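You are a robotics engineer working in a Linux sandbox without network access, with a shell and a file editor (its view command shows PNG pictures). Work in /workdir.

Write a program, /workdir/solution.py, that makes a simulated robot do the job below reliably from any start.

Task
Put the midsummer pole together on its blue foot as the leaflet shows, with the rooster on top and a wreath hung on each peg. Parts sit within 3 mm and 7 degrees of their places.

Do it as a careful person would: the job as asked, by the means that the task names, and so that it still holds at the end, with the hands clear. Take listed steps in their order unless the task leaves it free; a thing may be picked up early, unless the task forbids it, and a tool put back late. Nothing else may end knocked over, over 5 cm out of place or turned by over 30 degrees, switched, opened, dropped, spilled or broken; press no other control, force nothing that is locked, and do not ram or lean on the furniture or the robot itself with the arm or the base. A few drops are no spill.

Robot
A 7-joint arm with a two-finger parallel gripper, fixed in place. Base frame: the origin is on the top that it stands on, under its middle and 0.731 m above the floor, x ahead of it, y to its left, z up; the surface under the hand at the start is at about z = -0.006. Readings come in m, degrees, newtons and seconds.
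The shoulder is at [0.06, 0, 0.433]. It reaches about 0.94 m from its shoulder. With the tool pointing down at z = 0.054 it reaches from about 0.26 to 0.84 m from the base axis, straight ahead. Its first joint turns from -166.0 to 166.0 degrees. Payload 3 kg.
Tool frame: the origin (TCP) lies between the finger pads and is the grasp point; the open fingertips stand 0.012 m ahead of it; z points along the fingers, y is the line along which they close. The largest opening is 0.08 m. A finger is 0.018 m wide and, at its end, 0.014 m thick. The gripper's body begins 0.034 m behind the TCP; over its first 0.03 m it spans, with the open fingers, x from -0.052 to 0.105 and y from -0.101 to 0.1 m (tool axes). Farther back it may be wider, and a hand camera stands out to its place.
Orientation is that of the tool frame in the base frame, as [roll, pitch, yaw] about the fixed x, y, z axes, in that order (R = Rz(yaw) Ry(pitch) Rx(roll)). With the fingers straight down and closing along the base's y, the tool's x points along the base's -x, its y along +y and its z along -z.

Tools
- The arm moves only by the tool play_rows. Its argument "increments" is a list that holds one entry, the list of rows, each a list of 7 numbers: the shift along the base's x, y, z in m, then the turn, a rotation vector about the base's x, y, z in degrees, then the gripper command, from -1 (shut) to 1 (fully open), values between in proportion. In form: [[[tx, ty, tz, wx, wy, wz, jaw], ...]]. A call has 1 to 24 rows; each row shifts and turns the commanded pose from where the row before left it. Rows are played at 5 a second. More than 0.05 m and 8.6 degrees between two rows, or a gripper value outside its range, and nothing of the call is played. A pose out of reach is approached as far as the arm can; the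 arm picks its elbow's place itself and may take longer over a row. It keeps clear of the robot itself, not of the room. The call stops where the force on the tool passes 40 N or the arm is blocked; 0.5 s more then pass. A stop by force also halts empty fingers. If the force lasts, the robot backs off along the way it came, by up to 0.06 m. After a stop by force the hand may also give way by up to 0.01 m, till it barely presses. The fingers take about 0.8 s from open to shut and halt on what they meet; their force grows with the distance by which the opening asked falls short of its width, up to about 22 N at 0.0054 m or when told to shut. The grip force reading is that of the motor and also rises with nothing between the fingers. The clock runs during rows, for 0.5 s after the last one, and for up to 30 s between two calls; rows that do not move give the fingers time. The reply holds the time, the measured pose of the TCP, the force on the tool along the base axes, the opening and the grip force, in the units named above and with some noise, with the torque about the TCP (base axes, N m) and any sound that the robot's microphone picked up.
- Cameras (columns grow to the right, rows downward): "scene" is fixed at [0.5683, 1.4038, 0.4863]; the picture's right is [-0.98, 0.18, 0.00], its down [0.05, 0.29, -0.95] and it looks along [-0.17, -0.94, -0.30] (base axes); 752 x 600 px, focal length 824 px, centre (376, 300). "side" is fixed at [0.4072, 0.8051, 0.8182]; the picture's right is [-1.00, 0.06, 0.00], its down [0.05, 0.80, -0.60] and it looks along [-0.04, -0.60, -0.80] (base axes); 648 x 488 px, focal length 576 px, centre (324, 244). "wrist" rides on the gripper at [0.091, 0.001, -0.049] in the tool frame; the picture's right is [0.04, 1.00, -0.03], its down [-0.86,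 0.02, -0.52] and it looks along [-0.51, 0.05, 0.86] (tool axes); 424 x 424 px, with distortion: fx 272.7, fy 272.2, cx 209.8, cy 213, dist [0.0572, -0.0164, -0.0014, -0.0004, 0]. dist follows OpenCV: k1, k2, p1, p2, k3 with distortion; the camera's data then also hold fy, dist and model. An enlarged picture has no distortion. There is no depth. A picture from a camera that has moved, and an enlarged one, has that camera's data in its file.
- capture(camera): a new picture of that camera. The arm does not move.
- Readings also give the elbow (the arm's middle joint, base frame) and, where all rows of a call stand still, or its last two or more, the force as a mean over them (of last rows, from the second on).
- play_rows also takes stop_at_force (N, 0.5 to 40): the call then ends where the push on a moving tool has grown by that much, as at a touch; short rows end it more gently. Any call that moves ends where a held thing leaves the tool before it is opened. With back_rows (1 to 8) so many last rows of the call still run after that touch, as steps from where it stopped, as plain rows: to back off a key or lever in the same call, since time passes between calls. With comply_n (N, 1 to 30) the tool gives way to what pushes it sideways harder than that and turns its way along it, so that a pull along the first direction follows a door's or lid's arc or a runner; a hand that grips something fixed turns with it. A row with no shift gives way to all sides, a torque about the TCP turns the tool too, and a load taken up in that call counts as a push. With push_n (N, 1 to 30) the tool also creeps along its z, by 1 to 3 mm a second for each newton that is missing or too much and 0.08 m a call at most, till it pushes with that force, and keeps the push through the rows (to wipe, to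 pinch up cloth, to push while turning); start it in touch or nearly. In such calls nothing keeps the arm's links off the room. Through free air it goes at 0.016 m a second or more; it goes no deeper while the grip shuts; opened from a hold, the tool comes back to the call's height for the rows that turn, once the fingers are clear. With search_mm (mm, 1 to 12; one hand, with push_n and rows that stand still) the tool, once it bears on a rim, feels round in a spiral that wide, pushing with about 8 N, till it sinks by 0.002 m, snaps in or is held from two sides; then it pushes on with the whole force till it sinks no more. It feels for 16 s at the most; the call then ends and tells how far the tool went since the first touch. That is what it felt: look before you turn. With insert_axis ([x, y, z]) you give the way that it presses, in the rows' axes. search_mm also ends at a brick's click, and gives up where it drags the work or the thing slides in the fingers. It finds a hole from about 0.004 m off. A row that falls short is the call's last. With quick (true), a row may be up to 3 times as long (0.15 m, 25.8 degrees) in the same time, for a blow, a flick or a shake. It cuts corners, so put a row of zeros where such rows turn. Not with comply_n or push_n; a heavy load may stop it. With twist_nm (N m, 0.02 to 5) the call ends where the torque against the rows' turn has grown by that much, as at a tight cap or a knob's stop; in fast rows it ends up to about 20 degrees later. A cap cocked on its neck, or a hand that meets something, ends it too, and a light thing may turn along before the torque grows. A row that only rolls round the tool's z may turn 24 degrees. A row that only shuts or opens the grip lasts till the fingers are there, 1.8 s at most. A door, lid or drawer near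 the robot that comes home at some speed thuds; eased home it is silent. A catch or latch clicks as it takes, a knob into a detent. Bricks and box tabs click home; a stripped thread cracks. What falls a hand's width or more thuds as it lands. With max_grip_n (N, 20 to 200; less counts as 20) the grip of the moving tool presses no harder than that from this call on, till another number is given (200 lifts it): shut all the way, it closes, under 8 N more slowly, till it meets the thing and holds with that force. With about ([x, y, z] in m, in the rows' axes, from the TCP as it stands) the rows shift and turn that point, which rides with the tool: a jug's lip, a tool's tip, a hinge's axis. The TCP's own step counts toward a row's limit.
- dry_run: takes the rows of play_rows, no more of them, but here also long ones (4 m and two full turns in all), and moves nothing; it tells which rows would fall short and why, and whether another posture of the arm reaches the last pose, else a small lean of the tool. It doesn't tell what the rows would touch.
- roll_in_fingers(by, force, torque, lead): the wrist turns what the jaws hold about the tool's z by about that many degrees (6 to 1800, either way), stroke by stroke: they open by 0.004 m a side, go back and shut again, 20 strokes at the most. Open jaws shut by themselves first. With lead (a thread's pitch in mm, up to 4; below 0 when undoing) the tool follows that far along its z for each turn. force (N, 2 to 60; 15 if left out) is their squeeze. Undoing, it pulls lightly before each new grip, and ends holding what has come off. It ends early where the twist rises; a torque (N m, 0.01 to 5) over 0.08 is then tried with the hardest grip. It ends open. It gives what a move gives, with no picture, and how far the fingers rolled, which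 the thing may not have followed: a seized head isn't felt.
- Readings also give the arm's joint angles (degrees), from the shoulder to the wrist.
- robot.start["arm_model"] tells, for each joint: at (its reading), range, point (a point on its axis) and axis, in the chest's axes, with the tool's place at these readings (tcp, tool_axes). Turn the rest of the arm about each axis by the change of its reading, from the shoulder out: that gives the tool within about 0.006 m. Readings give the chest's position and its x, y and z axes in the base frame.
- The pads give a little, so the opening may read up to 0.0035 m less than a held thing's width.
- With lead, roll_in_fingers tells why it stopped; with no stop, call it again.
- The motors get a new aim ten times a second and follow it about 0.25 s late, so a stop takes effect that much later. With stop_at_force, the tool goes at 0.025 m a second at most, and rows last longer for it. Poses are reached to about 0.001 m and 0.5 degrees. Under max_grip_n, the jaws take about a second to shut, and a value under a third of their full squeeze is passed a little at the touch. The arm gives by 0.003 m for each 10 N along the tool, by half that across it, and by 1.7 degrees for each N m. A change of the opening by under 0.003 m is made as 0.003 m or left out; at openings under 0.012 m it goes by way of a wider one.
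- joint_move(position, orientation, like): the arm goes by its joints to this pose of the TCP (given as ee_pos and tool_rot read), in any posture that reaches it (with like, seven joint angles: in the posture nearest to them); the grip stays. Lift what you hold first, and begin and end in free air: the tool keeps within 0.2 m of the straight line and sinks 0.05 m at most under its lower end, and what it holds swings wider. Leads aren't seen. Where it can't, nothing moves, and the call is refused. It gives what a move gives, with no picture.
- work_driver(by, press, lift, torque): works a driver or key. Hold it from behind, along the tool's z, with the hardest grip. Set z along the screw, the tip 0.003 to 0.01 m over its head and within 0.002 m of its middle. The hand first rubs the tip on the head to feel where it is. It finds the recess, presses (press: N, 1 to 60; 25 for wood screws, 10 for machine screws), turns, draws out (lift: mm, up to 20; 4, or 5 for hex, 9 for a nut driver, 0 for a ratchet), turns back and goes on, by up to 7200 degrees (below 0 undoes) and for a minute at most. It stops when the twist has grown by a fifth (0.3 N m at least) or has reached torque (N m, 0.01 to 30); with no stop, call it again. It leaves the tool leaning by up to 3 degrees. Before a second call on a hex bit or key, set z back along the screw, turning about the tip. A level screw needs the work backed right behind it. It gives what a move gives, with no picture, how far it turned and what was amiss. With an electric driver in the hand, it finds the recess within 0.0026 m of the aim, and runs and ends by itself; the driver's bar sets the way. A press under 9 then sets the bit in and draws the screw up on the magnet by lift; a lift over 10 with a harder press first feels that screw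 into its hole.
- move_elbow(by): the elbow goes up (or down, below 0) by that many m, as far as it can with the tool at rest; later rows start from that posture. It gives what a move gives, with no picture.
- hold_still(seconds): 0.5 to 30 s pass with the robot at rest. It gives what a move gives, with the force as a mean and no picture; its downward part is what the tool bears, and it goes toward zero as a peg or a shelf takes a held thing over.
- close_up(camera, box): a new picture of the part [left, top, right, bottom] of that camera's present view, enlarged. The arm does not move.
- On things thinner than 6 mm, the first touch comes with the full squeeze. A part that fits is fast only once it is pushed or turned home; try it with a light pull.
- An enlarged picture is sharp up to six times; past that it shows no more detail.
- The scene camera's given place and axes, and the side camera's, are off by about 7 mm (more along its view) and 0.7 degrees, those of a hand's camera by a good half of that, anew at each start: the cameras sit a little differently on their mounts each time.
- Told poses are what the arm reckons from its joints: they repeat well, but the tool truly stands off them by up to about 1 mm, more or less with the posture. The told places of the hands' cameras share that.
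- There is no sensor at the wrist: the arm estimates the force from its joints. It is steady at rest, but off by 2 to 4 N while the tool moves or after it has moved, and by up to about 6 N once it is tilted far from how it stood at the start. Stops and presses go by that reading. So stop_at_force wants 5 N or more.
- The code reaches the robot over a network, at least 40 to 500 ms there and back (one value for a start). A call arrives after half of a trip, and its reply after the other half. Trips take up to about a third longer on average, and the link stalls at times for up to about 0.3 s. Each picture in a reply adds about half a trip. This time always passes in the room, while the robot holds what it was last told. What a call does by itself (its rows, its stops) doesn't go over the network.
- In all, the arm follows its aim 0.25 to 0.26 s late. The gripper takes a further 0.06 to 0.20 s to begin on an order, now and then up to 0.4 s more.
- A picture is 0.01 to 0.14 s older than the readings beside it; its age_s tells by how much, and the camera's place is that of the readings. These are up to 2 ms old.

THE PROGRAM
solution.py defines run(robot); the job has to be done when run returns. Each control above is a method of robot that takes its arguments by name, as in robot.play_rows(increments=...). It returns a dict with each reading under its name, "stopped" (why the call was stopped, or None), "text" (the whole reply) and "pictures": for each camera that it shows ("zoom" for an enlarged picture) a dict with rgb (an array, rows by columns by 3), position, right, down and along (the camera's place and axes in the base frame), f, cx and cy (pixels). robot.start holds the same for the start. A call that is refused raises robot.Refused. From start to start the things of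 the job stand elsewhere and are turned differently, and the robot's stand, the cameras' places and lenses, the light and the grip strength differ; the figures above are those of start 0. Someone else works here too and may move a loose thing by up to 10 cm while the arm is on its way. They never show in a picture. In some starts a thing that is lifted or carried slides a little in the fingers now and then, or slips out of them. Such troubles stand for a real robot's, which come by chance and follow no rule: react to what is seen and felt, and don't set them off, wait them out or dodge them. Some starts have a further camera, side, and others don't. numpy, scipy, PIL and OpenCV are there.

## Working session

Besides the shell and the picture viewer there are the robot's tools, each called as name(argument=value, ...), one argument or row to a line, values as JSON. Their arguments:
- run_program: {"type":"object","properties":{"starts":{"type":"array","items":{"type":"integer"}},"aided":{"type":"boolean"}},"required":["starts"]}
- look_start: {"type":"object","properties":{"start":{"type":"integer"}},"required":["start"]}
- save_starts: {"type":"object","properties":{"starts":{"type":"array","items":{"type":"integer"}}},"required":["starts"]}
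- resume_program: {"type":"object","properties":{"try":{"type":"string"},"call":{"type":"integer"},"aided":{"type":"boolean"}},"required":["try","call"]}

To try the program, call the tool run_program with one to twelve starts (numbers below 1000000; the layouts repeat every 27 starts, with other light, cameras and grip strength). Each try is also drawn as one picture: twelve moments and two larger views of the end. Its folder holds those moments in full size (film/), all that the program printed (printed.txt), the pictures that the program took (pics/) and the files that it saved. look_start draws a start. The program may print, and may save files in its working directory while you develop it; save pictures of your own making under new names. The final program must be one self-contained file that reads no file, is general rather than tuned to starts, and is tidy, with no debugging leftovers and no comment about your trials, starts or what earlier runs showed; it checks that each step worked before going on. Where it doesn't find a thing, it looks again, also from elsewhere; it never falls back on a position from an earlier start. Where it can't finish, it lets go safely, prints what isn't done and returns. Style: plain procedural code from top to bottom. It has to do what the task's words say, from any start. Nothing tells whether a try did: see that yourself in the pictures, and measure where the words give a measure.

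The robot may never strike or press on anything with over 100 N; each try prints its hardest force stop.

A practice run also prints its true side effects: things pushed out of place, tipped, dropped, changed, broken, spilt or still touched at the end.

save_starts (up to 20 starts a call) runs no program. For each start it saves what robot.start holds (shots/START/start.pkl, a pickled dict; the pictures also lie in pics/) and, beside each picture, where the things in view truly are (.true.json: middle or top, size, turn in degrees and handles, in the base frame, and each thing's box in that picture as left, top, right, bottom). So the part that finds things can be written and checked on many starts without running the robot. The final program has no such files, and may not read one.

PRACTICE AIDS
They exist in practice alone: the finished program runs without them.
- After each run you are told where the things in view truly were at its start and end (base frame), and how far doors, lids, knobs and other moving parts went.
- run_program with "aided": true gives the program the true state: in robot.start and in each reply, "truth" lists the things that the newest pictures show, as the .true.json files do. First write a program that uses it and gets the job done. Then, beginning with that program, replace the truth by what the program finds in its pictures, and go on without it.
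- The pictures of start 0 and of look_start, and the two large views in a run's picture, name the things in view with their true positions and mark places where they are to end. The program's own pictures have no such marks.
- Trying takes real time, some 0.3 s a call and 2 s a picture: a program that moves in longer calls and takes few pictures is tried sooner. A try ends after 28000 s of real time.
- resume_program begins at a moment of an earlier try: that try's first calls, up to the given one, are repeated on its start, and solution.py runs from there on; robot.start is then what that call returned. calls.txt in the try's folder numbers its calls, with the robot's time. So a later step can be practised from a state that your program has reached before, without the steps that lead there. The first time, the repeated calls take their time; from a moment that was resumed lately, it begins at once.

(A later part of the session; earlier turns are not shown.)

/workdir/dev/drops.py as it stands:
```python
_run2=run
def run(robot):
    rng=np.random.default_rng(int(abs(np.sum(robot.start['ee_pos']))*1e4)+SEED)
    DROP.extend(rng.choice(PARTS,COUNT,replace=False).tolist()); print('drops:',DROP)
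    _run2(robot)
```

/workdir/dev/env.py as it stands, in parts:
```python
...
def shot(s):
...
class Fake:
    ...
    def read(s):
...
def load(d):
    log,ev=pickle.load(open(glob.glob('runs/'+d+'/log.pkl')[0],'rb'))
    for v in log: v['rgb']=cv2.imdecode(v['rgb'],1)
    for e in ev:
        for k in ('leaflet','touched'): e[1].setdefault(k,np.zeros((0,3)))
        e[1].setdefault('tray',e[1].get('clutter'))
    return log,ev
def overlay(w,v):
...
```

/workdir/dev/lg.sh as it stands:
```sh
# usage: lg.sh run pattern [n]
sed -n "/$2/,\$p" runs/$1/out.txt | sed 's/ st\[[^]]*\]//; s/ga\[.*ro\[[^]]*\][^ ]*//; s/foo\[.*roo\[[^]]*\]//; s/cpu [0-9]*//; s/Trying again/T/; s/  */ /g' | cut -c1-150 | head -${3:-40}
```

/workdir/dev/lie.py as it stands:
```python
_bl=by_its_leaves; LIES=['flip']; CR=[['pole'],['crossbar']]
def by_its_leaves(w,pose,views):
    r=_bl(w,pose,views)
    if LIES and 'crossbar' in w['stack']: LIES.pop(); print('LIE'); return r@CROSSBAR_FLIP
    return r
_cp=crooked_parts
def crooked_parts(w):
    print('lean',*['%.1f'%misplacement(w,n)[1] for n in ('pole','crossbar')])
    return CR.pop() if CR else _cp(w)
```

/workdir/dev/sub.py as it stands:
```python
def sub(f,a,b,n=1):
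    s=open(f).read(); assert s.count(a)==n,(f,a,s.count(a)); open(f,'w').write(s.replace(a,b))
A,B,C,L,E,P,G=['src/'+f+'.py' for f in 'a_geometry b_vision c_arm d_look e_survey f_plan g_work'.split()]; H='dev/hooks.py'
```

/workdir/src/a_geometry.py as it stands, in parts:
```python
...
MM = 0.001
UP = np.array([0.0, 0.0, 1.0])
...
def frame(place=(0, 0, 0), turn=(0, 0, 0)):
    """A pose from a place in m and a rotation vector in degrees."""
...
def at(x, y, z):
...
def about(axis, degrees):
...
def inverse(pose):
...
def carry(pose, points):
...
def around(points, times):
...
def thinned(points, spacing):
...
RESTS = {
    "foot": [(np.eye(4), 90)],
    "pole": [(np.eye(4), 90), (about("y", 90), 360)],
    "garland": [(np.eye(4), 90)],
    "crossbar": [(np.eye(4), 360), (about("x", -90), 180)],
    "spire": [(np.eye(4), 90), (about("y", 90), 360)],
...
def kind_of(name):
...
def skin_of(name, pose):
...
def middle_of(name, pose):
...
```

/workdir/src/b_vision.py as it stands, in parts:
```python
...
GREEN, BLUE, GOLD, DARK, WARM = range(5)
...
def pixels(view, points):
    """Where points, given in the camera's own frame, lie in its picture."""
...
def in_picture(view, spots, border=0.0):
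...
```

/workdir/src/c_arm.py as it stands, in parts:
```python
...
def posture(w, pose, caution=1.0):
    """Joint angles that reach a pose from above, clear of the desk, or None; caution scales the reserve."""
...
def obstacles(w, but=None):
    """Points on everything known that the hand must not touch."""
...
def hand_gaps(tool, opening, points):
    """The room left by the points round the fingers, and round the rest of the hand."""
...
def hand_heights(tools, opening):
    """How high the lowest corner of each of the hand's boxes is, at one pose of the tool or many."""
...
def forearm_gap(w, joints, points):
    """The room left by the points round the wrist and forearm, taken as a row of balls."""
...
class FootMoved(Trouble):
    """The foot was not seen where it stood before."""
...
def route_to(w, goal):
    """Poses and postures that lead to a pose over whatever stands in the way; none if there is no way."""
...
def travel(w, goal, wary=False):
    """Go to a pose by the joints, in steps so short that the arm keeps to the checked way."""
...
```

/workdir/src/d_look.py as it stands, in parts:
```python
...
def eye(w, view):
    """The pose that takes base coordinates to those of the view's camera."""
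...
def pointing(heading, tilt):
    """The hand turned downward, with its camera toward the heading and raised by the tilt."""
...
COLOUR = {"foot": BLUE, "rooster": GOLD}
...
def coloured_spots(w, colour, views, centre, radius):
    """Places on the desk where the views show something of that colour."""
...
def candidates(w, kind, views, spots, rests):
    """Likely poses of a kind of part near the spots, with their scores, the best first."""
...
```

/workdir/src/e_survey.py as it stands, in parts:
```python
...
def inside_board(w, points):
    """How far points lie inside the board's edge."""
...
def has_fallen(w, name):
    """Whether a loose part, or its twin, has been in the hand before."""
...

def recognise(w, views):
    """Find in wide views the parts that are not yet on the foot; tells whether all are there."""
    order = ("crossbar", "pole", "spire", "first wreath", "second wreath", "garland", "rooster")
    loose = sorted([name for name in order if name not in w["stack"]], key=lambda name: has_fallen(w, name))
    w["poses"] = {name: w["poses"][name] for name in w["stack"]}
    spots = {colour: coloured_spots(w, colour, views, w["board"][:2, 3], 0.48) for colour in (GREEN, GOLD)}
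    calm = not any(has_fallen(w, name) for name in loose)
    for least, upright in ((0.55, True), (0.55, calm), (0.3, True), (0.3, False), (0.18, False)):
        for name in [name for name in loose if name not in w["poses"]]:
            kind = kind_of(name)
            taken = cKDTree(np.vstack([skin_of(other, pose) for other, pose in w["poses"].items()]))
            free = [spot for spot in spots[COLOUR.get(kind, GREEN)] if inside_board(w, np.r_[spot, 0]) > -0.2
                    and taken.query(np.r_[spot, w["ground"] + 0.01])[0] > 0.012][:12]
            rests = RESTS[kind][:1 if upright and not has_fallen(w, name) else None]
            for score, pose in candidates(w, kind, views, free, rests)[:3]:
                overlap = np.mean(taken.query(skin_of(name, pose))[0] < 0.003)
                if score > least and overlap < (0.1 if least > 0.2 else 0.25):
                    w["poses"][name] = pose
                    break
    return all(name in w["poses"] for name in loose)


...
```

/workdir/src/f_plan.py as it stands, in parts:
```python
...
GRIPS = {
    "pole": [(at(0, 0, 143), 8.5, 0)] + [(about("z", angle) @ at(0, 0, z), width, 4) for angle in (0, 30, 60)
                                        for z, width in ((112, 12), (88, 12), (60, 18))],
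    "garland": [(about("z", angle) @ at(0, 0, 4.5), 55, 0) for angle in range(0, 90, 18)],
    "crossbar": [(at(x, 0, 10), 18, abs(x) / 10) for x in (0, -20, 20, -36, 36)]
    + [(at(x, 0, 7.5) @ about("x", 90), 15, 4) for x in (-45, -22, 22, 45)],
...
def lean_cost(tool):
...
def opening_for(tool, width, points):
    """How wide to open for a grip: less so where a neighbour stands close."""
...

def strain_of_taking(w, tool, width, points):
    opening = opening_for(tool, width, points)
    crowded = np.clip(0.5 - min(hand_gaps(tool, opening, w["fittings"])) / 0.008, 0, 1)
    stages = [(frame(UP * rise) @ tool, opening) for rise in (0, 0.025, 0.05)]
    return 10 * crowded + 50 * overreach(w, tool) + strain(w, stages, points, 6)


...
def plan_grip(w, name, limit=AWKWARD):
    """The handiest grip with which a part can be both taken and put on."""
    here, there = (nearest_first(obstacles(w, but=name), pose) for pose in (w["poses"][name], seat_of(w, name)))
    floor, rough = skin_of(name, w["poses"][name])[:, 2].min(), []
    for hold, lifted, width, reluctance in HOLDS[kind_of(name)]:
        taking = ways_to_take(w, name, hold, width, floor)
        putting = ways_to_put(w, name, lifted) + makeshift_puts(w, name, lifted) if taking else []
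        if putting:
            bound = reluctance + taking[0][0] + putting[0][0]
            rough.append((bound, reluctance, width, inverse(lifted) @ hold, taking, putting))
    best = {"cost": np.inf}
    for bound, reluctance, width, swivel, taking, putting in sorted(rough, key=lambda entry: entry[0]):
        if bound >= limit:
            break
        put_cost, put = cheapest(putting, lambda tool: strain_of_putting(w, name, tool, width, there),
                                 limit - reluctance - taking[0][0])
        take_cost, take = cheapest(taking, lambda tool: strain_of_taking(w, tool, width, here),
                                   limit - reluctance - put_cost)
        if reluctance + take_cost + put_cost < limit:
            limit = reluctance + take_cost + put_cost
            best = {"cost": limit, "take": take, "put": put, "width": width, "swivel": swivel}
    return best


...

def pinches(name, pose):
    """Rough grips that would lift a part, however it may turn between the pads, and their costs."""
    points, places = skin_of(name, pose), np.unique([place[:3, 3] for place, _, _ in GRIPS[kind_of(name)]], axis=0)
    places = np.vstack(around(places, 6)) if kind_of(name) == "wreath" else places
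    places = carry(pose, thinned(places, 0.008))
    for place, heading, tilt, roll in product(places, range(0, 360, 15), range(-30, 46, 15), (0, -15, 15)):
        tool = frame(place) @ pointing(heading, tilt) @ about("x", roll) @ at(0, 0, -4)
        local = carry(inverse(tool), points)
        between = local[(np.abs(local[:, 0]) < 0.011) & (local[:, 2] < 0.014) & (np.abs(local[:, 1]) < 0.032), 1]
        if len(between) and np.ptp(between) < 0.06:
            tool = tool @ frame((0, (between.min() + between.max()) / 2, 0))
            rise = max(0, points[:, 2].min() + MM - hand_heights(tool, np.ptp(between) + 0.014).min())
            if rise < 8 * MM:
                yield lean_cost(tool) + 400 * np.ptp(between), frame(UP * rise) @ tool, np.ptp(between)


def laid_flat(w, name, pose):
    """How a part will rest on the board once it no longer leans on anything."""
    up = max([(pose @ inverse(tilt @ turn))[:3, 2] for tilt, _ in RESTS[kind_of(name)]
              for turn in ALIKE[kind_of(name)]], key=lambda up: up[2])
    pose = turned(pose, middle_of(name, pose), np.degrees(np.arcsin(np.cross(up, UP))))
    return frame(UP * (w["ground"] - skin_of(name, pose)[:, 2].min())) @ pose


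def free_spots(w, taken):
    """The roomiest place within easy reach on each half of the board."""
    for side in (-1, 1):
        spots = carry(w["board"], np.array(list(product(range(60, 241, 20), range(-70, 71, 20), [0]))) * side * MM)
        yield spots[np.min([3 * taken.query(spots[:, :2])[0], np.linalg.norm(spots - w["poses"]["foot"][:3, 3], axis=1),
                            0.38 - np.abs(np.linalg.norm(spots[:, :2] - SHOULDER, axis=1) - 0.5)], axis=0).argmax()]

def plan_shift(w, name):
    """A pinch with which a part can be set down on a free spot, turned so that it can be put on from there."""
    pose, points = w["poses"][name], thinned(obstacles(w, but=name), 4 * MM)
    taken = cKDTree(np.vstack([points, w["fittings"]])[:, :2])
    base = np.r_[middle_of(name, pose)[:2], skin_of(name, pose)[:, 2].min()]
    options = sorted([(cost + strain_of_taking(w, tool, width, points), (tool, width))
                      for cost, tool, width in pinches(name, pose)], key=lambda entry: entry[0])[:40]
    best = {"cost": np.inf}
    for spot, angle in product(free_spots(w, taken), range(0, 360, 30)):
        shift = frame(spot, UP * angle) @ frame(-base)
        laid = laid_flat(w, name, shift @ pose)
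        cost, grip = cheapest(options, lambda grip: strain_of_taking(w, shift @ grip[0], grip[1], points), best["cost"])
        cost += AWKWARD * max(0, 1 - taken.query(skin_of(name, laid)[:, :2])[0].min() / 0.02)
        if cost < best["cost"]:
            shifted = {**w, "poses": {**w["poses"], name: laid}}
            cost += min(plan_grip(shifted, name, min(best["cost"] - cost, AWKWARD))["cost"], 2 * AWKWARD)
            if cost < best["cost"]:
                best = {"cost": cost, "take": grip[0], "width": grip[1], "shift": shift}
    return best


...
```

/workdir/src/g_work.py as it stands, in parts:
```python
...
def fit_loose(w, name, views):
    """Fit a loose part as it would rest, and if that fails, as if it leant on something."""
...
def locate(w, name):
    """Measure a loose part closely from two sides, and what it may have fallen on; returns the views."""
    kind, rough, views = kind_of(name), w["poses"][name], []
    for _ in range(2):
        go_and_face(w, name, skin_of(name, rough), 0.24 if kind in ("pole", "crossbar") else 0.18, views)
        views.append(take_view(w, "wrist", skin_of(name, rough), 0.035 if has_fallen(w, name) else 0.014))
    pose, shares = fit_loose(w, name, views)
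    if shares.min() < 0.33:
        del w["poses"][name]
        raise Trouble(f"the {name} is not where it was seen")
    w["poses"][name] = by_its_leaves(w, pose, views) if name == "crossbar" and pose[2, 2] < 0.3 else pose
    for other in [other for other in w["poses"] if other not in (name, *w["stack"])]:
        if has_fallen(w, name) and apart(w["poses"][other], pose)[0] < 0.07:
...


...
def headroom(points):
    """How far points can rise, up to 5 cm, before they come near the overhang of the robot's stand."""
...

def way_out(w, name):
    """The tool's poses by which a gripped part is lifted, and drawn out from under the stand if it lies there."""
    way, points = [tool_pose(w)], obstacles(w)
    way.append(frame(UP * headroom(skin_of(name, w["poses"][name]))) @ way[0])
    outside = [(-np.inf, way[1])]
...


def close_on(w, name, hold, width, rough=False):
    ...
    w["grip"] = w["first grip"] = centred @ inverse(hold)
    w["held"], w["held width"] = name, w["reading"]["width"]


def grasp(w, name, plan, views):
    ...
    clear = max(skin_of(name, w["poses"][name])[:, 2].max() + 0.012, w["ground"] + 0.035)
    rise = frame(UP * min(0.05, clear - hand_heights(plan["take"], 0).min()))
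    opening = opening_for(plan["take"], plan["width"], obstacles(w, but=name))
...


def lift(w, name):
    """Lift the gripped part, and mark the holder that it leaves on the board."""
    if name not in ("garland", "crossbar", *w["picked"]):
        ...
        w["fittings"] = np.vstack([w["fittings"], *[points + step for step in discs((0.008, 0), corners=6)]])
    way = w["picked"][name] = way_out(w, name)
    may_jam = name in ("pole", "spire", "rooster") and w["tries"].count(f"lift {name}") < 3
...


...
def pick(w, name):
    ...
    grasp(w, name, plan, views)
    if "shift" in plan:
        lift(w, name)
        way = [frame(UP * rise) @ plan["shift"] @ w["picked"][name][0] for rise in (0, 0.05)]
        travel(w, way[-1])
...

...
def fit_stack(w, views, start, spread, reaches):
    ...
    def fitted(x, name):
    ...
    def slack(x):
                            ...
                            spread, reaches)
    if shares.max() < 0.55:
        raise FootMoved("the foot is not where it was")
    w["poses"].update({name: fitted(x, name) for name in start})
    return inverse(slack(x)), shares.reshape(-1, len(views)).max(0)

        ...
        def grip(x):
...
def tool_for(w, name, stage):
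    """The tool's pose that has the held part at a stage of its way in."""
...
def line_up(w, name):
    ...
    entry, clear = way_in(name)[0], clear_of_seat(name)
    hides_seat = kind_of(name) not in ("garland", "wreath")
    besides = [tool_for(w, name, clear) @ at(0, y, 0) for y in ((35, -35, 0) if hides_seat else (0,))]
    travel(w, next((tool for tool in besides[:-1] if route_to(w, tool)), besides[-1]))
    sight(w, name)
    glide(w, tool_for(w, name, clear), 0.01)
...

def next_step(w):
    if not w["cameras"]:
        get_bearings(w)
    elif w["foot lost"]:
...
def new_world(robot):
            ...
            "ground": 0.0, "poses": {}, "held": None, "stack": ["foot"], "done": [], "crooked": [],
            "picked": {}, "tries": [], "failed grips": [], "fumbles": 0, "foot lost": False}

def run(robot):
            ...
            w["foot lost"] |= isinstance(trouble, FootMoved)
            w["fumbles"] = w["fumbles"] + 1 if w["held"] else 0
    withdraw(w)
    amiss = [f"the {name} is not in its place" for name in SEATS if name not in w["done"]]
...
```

```bash
cd /workdir && bash dev/lg.sh 030_start2706 "LIE" 8; bash dev/lg.sh 030_start4 "LIE" 34; bash dev/lg.sh 030_start2707 "DROP" 18;  bash dev/lg.sh 030_start14 "DROP" 8; cat > dev/t13.py <<'EOF'
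exec(open('dev/env.py').read())
ims=[]
def add(w,v): ims.append(cv2.resize(overlay(w,v),(380,380),interpolation=cv2.INTER_AREA))
log,ev=load('030_start2706')
fn,w,a,tr=[e for e in ev if e[0]=='sight_stack'][-1]
for k in a[1]: add(w,log[k])
for d,ns in (('030_start2707',(1,2,3)),('030_start14',(1,2))):
    log,ev=load(d); E=[e for e in ev if e[0]=='fit_loose' and e[2][0]=='rooster']
    for n in ns:
        fn,w,a,tr=E[n]; vs=[log[k] for k in a[1]]
        w['poses']['rooster'],sh=fit_loose(w,'rooster',vs); print(d,n,sh)
        for v in vs: add(w,v)
cv2.imwrite('v/a.jpg',np.vstack([np.hstack(ims[k:k+4]) for k in (0,4,8)])[...,::-1])
EOF
python3 - < dev/t13.py
```

```text
LIE
[353] e33 inspect crossbar err [379.86 144.48 149.18] ga[0.7 0.69]0.7/0 cr[0.83 0.83]14.4/180
[353] regrip h100 t12 [23.04 -3.86 7.5 ] 
T: the crossbar did not sit well.
T: the foot is not where it was.
[402] e35 inspect foot err [378.76 143.79 11.9 ] ga[0.62 0.64]0.6/3
T: the foot is not where it was.
[425] e37 inspect foot err [378.39 143.62 11.3 ] ga[0.6 0.66]0.5/2
LIE
[396] e31 inspect crossbar err [ 46.43 -455.15 145.38] ga[0.77 0.7 ]0.6/0 cr[0.78 0.81]14.4/180
[396] regrip h340 t17 [43.96 -3.86 7.5 ] 
T: the crossbar did not sit well.
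 stop 443.5 stopped in row 5: [-1.6, 0.6, 2.5] [-10.9 -3.9 26.9]
 stop 444.9 stopped in row 3: [1.3, 0.0, 5.1] [-11.7 -2.5 27.8]
 stop 446.4 stopped in row 4: [0.1, -0.6, 5.8] [-10.2 -2.5 29.8]
 stop 447.8 stopped in row 3: [-0.1, -0.4, 4.3] [-9.7 -2. 30.2]
T: the hand touched something beside the board.
 stop 455.1 stopped in row 5: [-0.8, -0.7, 4.0] [-5.8 -0.6 31.7]
 stop 456.4 stopped in row 3: [-0.6, -1.2, 2.7] [-5.4 -0.1 31.9]
T: the hand touched something beside the board.
 stop 475.0 stopped in row 13: [-1.1, 0.3, 0.4] [ 142.4 35.8 -114. ]
 stop 476.3 stopped in row 2: [-0.9, 0.3, 1.7] [ 142.4 35.8 -114.4]
facing 
[504] locate crossbar [ 56.54 -314.55 6.76] [0.79 0.76] up -0.01 low -0.4 
[504] plan inf 
[504] shift 18.5 h197 t0 
T: the crossbar had to be laid handier.
facing 
[596] locate crossbar [ 21.89 -275.45 6.68] [0.61 0.82] up -0.00 low -0.5 
[596] plan 12.1 h253 t0 h0 t115 [-45. -4. 7.5] 
[626] picked, width 14.3 [ 21.56 -275.29 57.57]
[639] e41 grip [ 1.2 -0.5 0.8] [-0.1 0.7 0.1] 1 [0.77 0.78] [0.85 0.71] at [ 0.8 0.6 18.6]
[646] e43 grip [ 0. -0.1 -1.6] [ 0. -0.4 0.1] 31 [0.77 0.64] [0.8 0.75] at [-1. -1.3 38.7]
[654] e45 grip [ 0.2 0.1 -0.1] [ 0. -0.5 -0.1] 31 [0.75 0.61] [0.82 0.73] at [ 0.4 0. 38. ]
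 stop 670.5 stopped in row 9: [-2.8, 0.5, 1.5] [-0.1 0.8 0.2]
[696] e46 inspect crossbar err [ 45.35 -453.43 146.39] ga[0.77 0.75]0.4/1 cr[0.78 0.8 ]0.5/1
[710] locate spire [ 77.2 -726.89 19.76] [0.78 0.75] up 1.00 low -0.3 
[710] plan 0.1 h215 t0 h251 t0 [ 0. 0. 40.] 
[732] picked, width 11.9 [ 76.24 -727.8 70.1 ]
[741] e52 grip [ 0.6 -0.5 -1.3] [-0.1 0. 0. ] 1 [0.87 0.77] [0.8 0.78] at [ 0.1 -35.2 39.5]
[748] e54 grip [-0.2 0. 0.4] [-0.1 0.2 -0.3] 1 [0.81 0.79] [0.88 0.77] at [ 0.3 0.2 23. ]
 stop 760.8 stopped in row 8: [-2.1, 1.9, 0.8] [-0.8 1.7 0.8]
DROP rooster
 SOUND 748.5 thud
T: the rooster slipped out of the fingers.
[780] recognise True 
[794] locate rooster [ 475.58 -304.57 9.48] [0.62 0.67] up -0.02 low 0.3 
[794] plan inf 
[794] shift 39.7 h321 t-15 
T: the fingers did not get the rooster squarely.
T: the rooster is not where it was seen.
[859] recognise True 
[872] locate rooster [ 461.27 -270.92 9.55] [0.65 0.67] up -0.02 low 0.4 
[872] plan inf 
[872] shift inf 
T: there is no way to grip the rooster.
[901] recognise True 
[913] locate rooster [ 461.46 -270.81 9.03] [0.66 0.66] up -0.02 low -0.1 
[913] plan inf 
[913] shift inf 
DROP rooster
T: the rooster slipped out of the fingers.
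[728] recognise False foo[ 379.66 -209.23 10.08] pol[ 379.57 -209.09 79.2 ] gar[ 379.76 -208.83 90.24] cro[ 380.53 -208.44 147.48] spi[ 379.9 -209.41 
[780] recognise True 
T: the rooster is not where it was seen.
[839] recognise False foo[ 379.66 -209.23 10.08] pol[ 379.57 -209.09 79.2 ] gar[ 379.76 -208.83 90.24] cro[ 380.53 -208.44 147.48] spi[ 379.9 -209.41 
[893] recognise True 
T: the rooster is not where it was seen.
030_start2707 1 [0.61 0.67]
030_start2707 2 [0.15 0.51]
030_start2707 3 [0.65 0.67]
030_start14 1 [0.   0.04]
030_start14 2 [0.   0.05]
```

View /workdir/v/a.jpg

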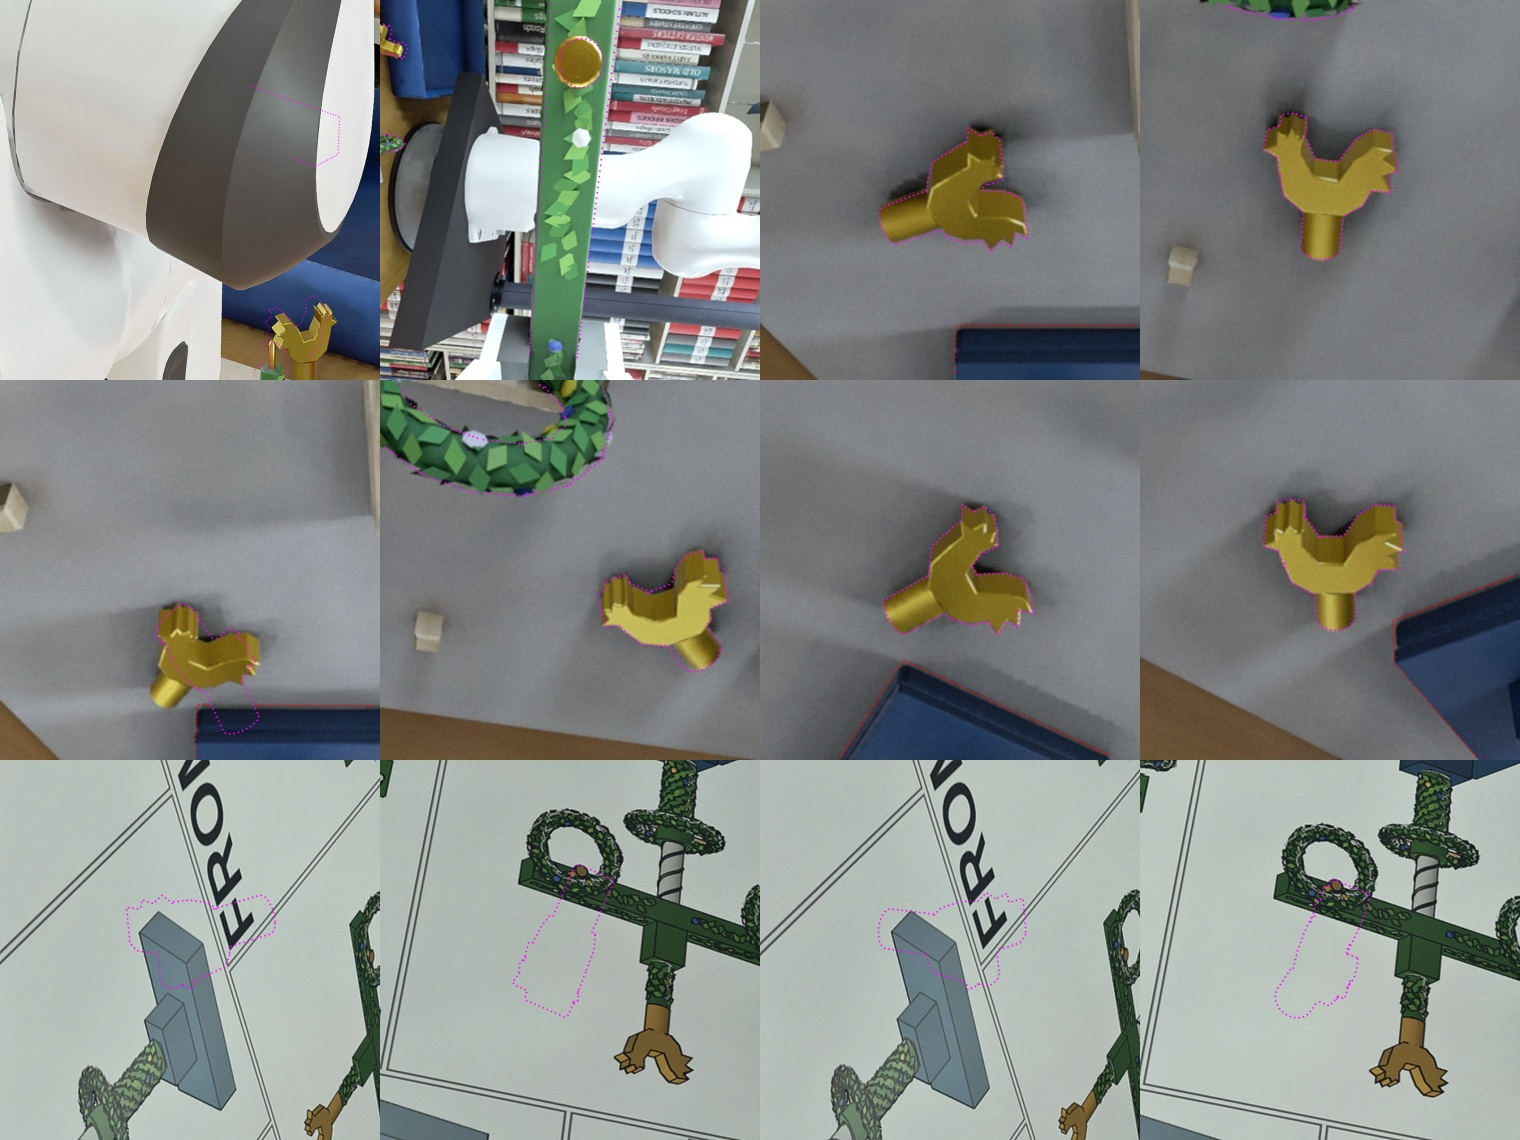

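```bash
cd /workdir && cat > dev/t13.py <<'EOF'
exec(open('dev/env.py').read())
log,ev=load('030_start14'); fn,w,a,tr=[e for e in ev if e[0]=='recognise'][2]
vs=[log[k] for k in a[0]]; P=np.array([0.435,-0.243,0.014]); ims=[]
for v in vs:
    p=pixels(v,carry(eye(w,v),P))
    if in_picture(v,p): ims.append(cv2.resize(cv2.getRectSubPix(v['rgb'],(100,100),tuple(map(float,p))),(250,250),interpolation=cv2.INTER_CUBIC))
ims+=[ims[0]*0]*(-len(ims)%5)
cv2.imwrite('v/a.jpg',np.vstack([np.hstack(ims[k:k+5]) for k in range(0,len(ims),5)])[...,::-1])
for V in (vs[:6],vs):
    sp=coloured_spots(w,GOLD,V,w['board'][:2,3],0.48); print(len(sp),[(i,(s*1000).round()) for i,s in enumerate(sp) if np.linalg.norm(s-P[:2])<0.04])
    print([(round(s,2),(p[:3,3]*1000).round()) for s,p in candidates(w,'rooster',V,[P[:2]],RESTS['rooster'])])
log,ev=load('030_start2707'); fn,w,a,tr=[e for e in ev if e[0]=='fit_loose' and e[2][0]=='rooster'][3]
w['robot']=Fake(shot(7)[0]); w['poses']['rooster'],sh=fit_loose(w,'rooster',[log[k] for k in a[1]])
pts=thinned(obstacles(w,but='rooster'),4*MM)
from collections import Counter
c=Counter()
for cost,tool,width in pinches('rooster',w['poses']['rooster']):
    op=opening_for(tool,width,pts); why=[]
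    for n,p in [(n,skin_of(n,p)) for n,p in w['poses'].items() if n!='rooster']+[('leaf',w['leaflet'])]:
        g=np.min([hand_gaps(frame(UP*r)@tool,op,p) for r in (0,0.025,0.05)],axis=0)
        if g[0]<0.0008 or g[1]<0.003: why.append(n[:3])
    if not why:
        q=posture(w,tool); why=['post'] if q is None else ['fore %.0f'%(1000*forearm_gap(w,q,pts))]
    c[' '.join(why[:2])]+=1
print(c)
EOF
python3 - < dev/t13.py
```

```text
8 [(0, array([ 428., -247.]))]
[(np.float32(0.47), array([ 452., -235.,    3.])), (np.float32(0.46), array([ 452., -236.,    3.])), (np.float32(0.46), array([ 431., -248.,   37.])), (np.float32(0.43), array([ 454., -239.,    4.])), (np.float32(0.43), array([ 452., -239.,    4.])), (np.float32(0.4), array([ 435., -240.,   -2.]))]
23 [(0, array([ 428., -247.]))]
[(np.float32(0.45), array([ 433., -248.,   37.])), (np.float32(0.41), array([ 454., -235.,    3.])), (np.float32(0.41), array([ 454., -235.,    3.])), (np.float32(0.38), array([ 454., -238.,    4.])), (np.float32(0.37), array([ 455., -237.,    4.])), (np.float32(0.35), array([ 435., -241.,   -2.]))]
Counter({'foo pol': 207, 'pol gar': 161, 'cro sec': 84, 'cro': 60, 'foo cro': 26, 'pol cro': 23, 'gar cro': 22, 'cro spi': 10, 'foo gar': 7})
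```

View /workdir/v/a.jpg

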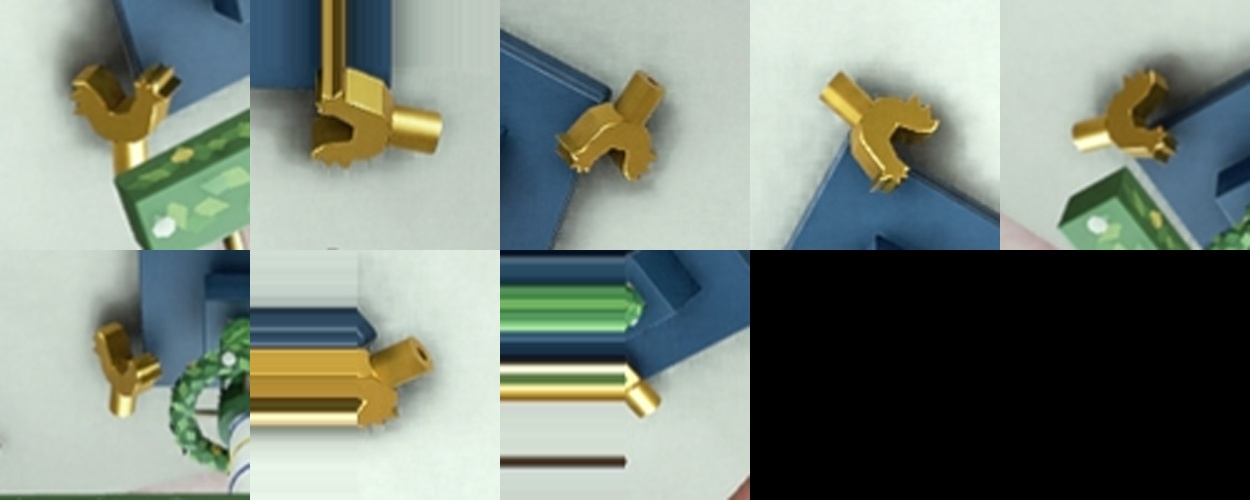

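```bash
cd /workdir && cat > dev/t26.py <<'EOF'
import re,glob,numpy as np
n=0
for f in sorted(glob.glob('runs/*/out.txt')):
    L=open(f).read().splitlines(); n+=1
    for i,l in enumerate(L):
        m=re.match(r'Trying again: the (.*) slipped',l)
        if m and not any('DROP' in x for x in L[i-4:i]):
            st=[x for x in L[i-2:i] if 'stop ' in x]
            prev=[x for x in L[:i] if x.startswith('[')][-1]
            print(f[5:-8].replace('_start',':'),m[1],'after',prev.split()[1][:7],'|',re.sub(r' +',' ',st[-1][st[-1].rindex('['):]) if st else '')
print(n)
EOF
python3 - < dev/t26.py; cat dev/t22.py
```

```text
019:8 garland after picked, | [-32.3 74.6 228.6]
021:21 crossbar after plan | [ 59.8 -237.7 -105.1]
021:21 spire after plan | [ 127.5 -246.9 -121.6]
021:23 pole after plan | [122.7 72.2 33.2]
022:21 second wreath after shift | [-187.1 25.9 98.6]
022:3 crossbar after plan | [ 142.6 -2.4 -114.3]
022:3 spire after plan | [300. -25.1 -97.3]
024:2702 rooster after plan | [ 86.6 -181. -159.3]
024:2703 rooster after picked, | [ 15.4 173.1 -29.2]
028:2703 crossbar after picked, | [ 6.3 -139.5 -81.8]
028:2706 first wreath after plan | [ 63.3 147.6 -87.4]
029:2707 crossbar after again | [ 164.1 64.6 -110.3]
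029:2707 crossbar after again | [ 165.4 60.3 -101.8]
59
exec(open('dev/env.py').read())
for f in sorted(glob.glob('dev/hard/[06]_*.pkl')):
    s,n,w=pickle.load(open(f,'rb')); w['robot']=Fake(shot(s)[0]); t=time.time()
    print(f,plan_grip(w,n)['cost'],plan_shift(w,n)['cost'],round(time.time()-t))
for d,s in (('024_start2702',2),('024_start2703',3),('024_start2704',4),('023_start0',0)):
    log,ev=load(d)
    if s: fn,w,a,tr=[e for e in ev if e[0]=='fit_loose' and e[2][0]=='rooster'][1]
    else: fn,w,a,tr=[e for e in ev if e[0]=='refit' and e[2][0]=='rooster' and 'rooster' in e[1]['picked']][0]
    w['robot']=Fake(shot(s)[0]); t=time.time()
    P,sh=fit_loose(w,'rooster',[log[j] for j in a[-1]]); w['poses']['rooster']=P
    p=plan_grip(w,'rooster'); print(d,sh,P[2,:3],p['cost'],p.get('width'),p['cost']==np.inf and plan_shift(w,'rooster')['cost'],round(time.time()-t))
```

```bash
cd /workdir && cat > dev/t13.py <<'EOF'
exec(open('dev/sub.py').read())
sub(P,'''def strain_of_taking(w, tool, width, points):
    opening = opening_for(tool, width, points)
    crowded = np.clip(0.5 - min(hand_gaps(tool, opening, w["fittings"])) / 0.008, 0, 1)
    stages = [(frame(UP * rise) @ tool, opening) for rise in (0, 0.025, 0.05)]''','''def strain_of_taking(w, tool, width, points, upward=UP):
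    opening = opening_for(tool, width, points)
    crowded = np.clip(0.5 - min(hand_gaps(tool, opening, w["fittings"])) / 0.008, 0, 1)
    stages = [(frame(upward * rise) @ tool, opening) for rise in (0, 0.025, 0.05)]''')
sub(P,'''"width": width, "swivel": swivel}''','''"width": width, "upward": UP, "swivel": swivel}''')
s=open(P).read(); a=s.index('def pinches'); b=s.index('def laid_flat(')
s=s[:a]+'''def pinches(name, pose):
    """Rough grips that would lift a part, however it may turn between the pads, and their costs."""
    points, places = skin_of(name, pose), np.unique([place[:3, 3] for place, _, _ in GRIPS[kind_of(name)]], axis=0)
    places = np.vstack(around(places, 8)) if kind_of(name) == "wreath" else places
    places = carry(pose, thinned(places, 0.008))
    for place, heading, tilt, roll in product(places, range(0, 360, 15), (-22, -12, 0, 15, 30, 45), (0, -15, 15)):
        tool = frame(place) @ pointing(heading, tilt) @ about("x", roll) @ at(0, 0, -4)
        x, y, z = carry(inverse(tool), points).T
        between, central = (y[(np.abs(x) < half) & (z < 0.014) & (np.abs(y) < 0.032)] for half in (0.01, 0.004))
        if len(central) and np.ptp(between) < 0.06:
            width, taper = np.ptp(between), np.ptp(between) - np.ptp(central)
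            tool = tool @ frame((0, between.min() + width / 2, 0))
            rise = max(0, points[:, 2].min() + MM - hand_heights(tool, width + 0.014).min())
            if rise < 8 * MM:
                yield lean_cost(tool) + 200 * width + 2500 * taper + 500 * rise, frame(UP * rise) @ tool, width


def ways_to_pinch(w, name, points):
    """The best pinches, each with the way up from it: straight, or along the tool from under the crossbar."""
    options = []
    for cost, tool, width in pinches(name, w["poses"][name]):
        for upward, reluctance in ((UP, 0), (tool[:3, 2] / tool[2, 2], 10)):
            strained = strain_of_taking(w, tool, width, points, upward)
            options.append((cost + reluctance + strained, (tool, width, upward)))
            if strained < np.inf:
                break
    return sorted(options, key=lambda entry: entry[0])[:40]


'''+s[b:]
open(P,'w').write(s)
sub(P,'''    options = sorted([(cost + strain_of_taking(w, tool, width, points), (tool, width))
                      for cost, tool, width in pinches(name, pose)], key=lambda entry: entry[0])[:40]
    best = {"cost": np.inf}
''','''    options, best = ways_to_pinch(w, name, points), {"cost": np.inf}
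''')
sub(P,'''"width": grip[1], "shift": shift}''','''"width": grip[1], "upward": grip[2], "shift": shift}''')
EOF
python3 - < dev/t13.py; cat > dev/t27.py <<'EOF'
exec(open('dev/env.py').read())
rng=np.random.default_rng(0)
def show(w,n):
    o=ways_to_pinch(w,n,thinned(obstacles(w,but=n),4*MM))[0]
    return '%.0f%s'%(o[0],'s' if abs(o[1][2][:2]).sum()>0 else '')
log,ev=load('030_start2707')
for k in (1,3):
    fn,w,a,tr=[e for e in ev if e[0]=='fit_loose' and e[2][0]=='rooster'][k]
    w['robot']=Fake(shot(7)[0]); w['poses']['rooster'],sh=fit_loose(w,'rooster',[log[k] for k in a[1]]); t=time.time(); print(show(w,'rooster'),time.time()-t)
for d in ('028_start2707','028_start2708','029_start14','029_start4'):
    log,ev=load(d)
    for n in ('rooster','spire','second wreath'):
        w=[e for e in ev if e[0]=='fit_loose' and e[2][0]==n][0][1]; w['robot']=Fake(shot(7)[0]); out=[]
        tk=cKDTree(np.vstack([obstacles(w,but=n)]))
        while len(out)<6:
            k=kind_of(n); tilt=RESTS[k][rng.integers(1,min(3,len(RESTS[k])))][0]; p=rng.uniform(-1,1,2)*(110,80)
            P=about('z',rng.uniform(0,360))@tilt; P=frame(carry(w['poses']['foot'],np.r_[p,0]*MM)-middle_of(n,P))@P; P=laid_flat(w,n,P)
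            if tk.query(skin_of(n,P))[0].min()<0.003 or np.abs(p).max()<45: continue
            w['poses'][n]=P; out.append('(%d,%d)%s'%(*p,show(w,n)))
        print(d[-4:],n[:3],*out)
EOF
python3 - < dev/t27.py
```

```text
12 2.0400474071502686
16 1.721830129623413
2707 roo (-50,-73)14 (68,66)11 (9,69)19 (-109,57)15 (-71,58)20 (-25,79)20
2707 spi (85,69)13 (-60,19)inf (73,45)inf (82,-70)20 (-76,-7)inf (-59,-71)12
2707 sec (-66,-65)17 (97,-21)40 (100,0)inf (26,79)12 (-84,36)24 (102,-77)23
2708 roo (100,-56)13 (85,51)19 (66,67)14 (48,-77)21 (94,-69)12 (-95,-24)27
2708 spi (102,9)24s (-56,62)8 (-82,-33)29s (27,73)19 (-100,51)16 (-92,24)26
2708 sec (80,-70)17 (79,61)18 (-34,79)14 (-69,60)19 (36,73)16 (-78,27)inf
rt14 roo (-22,65)24 (-90,77)19 (-108,43)17 (-94,0)26s (-71,-17)inf (-90,-16)inf
rt14 spi (-6,66)16 (91,-59)19 (-94,59)14 (-2,78)17 (101,48)19 (91,-69)20
rt14 sec (83,-66)27 (-20,-79)24 (77,-57)28 (70,77)11 (-16,76)22 (-89,-17)41s
art4 roo (-83,69)23 (71,63)20 (-72,-17)inf (-74,61)23 (-93,-40)29s (-23,78)24
art4 spi (-76,14)inf (-79,-29)inf (88,-25)inf (70,13)inf (-53,-68)22 (-86,-7)inf
art4 sec (-67,71)28 (77,51)19 (74,41)22 (90,51)18 (-89,-79)14 (107,-37)24s
```

```bash
cd /workdir && cat > dev/t13.py <<'EOF'
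exec(open('dev/sub.py').read())
sub(G,'def way_out(w, name):','def way_out(w, name, upward):')
sub(G,'way.append(frame(UP * headroom(','way.append(frame(upward * headroom(')
sub(G,'rise = frame(UP * min(0.05, clear','rise = frame(plan["upward"] * min(0.05, clear')
sub(G,'def lift(w, name):','def lift(w, name, upward):')
sub(G,'= way_out(w, name)','= way_out(w, name, upward)')
sub(G,'''    if "shift" in plan:
        lift(w, name)
''','''    if "shift" in plan:
        lift(w, name, plan["upward"])
''')
sub(G,'''@ grip
    lift(w, name)''','''@ grip
    lift(w, name, UP)''')
sub(G,'''    hides_seat = kind_of(name) not in ("garland", "wreath")
    besides = [tool_for(w, name, clear) @ at(0, y, 0) for y in ((35, -35, 0) if hides_seat else (0,))]
    travel(w, next((tool for tool in besides[:-1] if route_to(w, tool)), besides[-1]))
''','''    over, hides_seat = tool_for(w, name, clear), kind_of(name) not in ("garland", "wreath")
    besides = [frame(over[:3, 1] * (aside, aside, 0)) @ over for aside in (0.035, -0.035) if hides_seat]
    travel(w, next((tool for tool in besides if route_to(w, tool)), over))
''')
sub(G,'''    if shares.max() < 0.55:
        raise FootMoved("the foot is not where it was")
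    w["poses"].update({name: fitted(x, name) for name in start})
    return inverse(slack(x)), shares.reshape(-1, len(views)).max(0)''','''    shares = shares.reshape(-1, len(views)).max(0)
    if shares[-1] > 0 and shares.max() < 0.55:
        raise FootMoved("the foot is not where it was")
    w["poses"].update({name: fitted(x, name) for name in start})
    return inverse(slack(x)), shares''')
sub(G,'''            next_step(w)
            w["fumbles"] = 0
''','''            next_step(w)
''')
sub(G,'''            w["fumbles"] = w["fumbles"] + 1 if w["held"] else 0
''','''            w["fumbles"] += 1
''')
sub(G,'''    w["held"], w["held width"] = name, w["reading"]["width"]''','''    w["held"], w["held width"], w["fumbles"] = name, w["reading"]["width"], 0''')
sub(G,'''    if shares.min() < 0.33:
        del w["poses"][name]
''','''    if shares.min() < 0.33:
        w["decoys"] += [spot] * int(shares.max() < 0.25)
        del w["poses"][name]
''')
sub(G,'''    kind, rough, views = kind_of(name), w["poses"][name], []
''','''    kind, rough, views = kind_of(name), w["poses"][name], []
    spot = middle_of(name, rough)[:2]
''')
sub(G,'"picked": {}, "tries": [],','"picked": {}, "tries": [], "decoys": [],')
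sub(E,'''def recognise(w, views):''','''def worth_a_look(w, spot):
    """Whether a loose part could lie at a spot: near the board, beside the pole, and not where none was found twice."""
    misses = sum(np.linalg.norm(spot - decoy) < 0.03 for decoy in w["decoys"])
    return (inside_board(w, np.r_[spot, 0]) > -0.2 and np.linalg.norm(spot - w["poses"]["foot"][:2, 3]) > 0.03
            and np.linalg.norm(w["leaflet"][:, :2] - spot, axis=1).min() > 0.012 and misses < 2)


def recognise(w, views):''')
sub(E,'''            taken = cKDTree(np.vstack([skin_of(other, pose) for other, pose in w["poses"].items()]))
            free = [spot for spot in spots[COLOUR.get(kind, GREEN)] if inside_board(w, np.r_[spot, 0]) > -0.2
                    and taken.query(np.r_[spot, w["ground"] + 0.01])[0] > 0.012][:12]''','''            taken = cKDTree(obstacles(w, but="foot" if has_fallen(w, name) else None))
            free = [spot for spot in spots[COLOUR.get(kind, GREEN)]
                    if worth_a_look(w, spot) and taken.query(np.r_[spot, w["ground"] + 0.01])[0] > 0.012][:12]''')
EOF
python3 - < dev/t13.py; sed -i "s/e\[1\].setdefault('tray'/e[1].setdefault('decoys',[]); e[1].setdefault('tray'/" dev/env.py; cat > dev/t13.py <<'EOF'
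exec(open('dev/env.py').read())
for d in ('030_start14','030_start2707','028_start2703','024_start2704'):
    log,ev=load(d)
    for fn,w,a,tr in [e for e in ev if e[0]=='recognise'][:3]:
        r=recognise(w,[log[k] for k in a[0]]); print(d,r,*[n[:3]+str((middle_of(n,p)*1000).round()[:2]) for n,p in w['poses'].items() if n not in w['stack']])
EOF
python3 - < dev/t13.py
```

```text
030_start14 True cro[ 212. -101.] pol[332. -56.] spi[ 593. -317.] fir[ 445. -344.] sec[ 492. -425.] gar[236.  28.] roo[ 491. -239.]
030_start14 True fir[ 494. -426.] sec[ 444. -342.] roo[ 433. -247.]
030_start14 True fir[ 492. -426.] sec[ 444. -342.] roo[ 434. -247.]
030_start2707 True cro[ 219. -120.] pol[ 318. -108.] spi[ 518. -358.] fir[ 453. -372.] sec[ 507. -457.] gar[285.   6.] roo[ 502. -300.]
030_start2707 True fir[ 507. -456.] sec[ 453. -371.] roo[ 476. -304.]
030_start2707 True fir[ 507. -456.] sec[ 453. -371.] roo[ 462. -269.]
028_start2703 True cro[259.  51.] pol[296. 179.] spi[738. 161.] fir[602.  49.] sec[695.  45.] gar[208. 226.] roo[671.  90.]
028_start2703 True spi[738. 159.] fir[600.  49.] sec[692.  44.] cro[273.  35.] roo[671.  90.]
024_start2704 True cro[  42. -268.] spi[  78. -725.] fir[   7. -605.] sec[  16. -691.] gar[ 173. -232.] roo[ 140. -677.] pol[ 137. -328.]
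024_start2704 False cro[  57. -267.] spi[  77. -734.] fir[  10. -609.] roo[ 140. -700.]
024_start2704 False fir[  10. -608.] roo[ 138. -699.]
```

```bash
cd /workdir && cat > dev/t13.py <<'EOF'
exec(open('dev/sub.py').read())
sub(E,'''    return (inside_board(w, np.r_[spot, 0]) > -0.2 and np.linalg.norm(spot - w["poses"]["foot"][:2, 3]) > 0.03
            and np.linalg.norm(w["leaflet"][:, :2] - spot, axis=1).min() > 0.012 and misses < 2)''','''    beside = np.linalg.norm(spot - w["poses"]["foot"][:2, 3]) > 0.03
    return inside_board(w, np.r_[spot, 0]) > -0.2 and beside and misses < 2''')
EOF
python3 - < dev/t13.py; (cat src/*.py dev/hooks.py dev/lie.py dev/drops.py; echo "SEED=1;COUNT=2;PARTS=['rooster','spire'];CR.clear()") > solution.py
```

```text
(no output)
```

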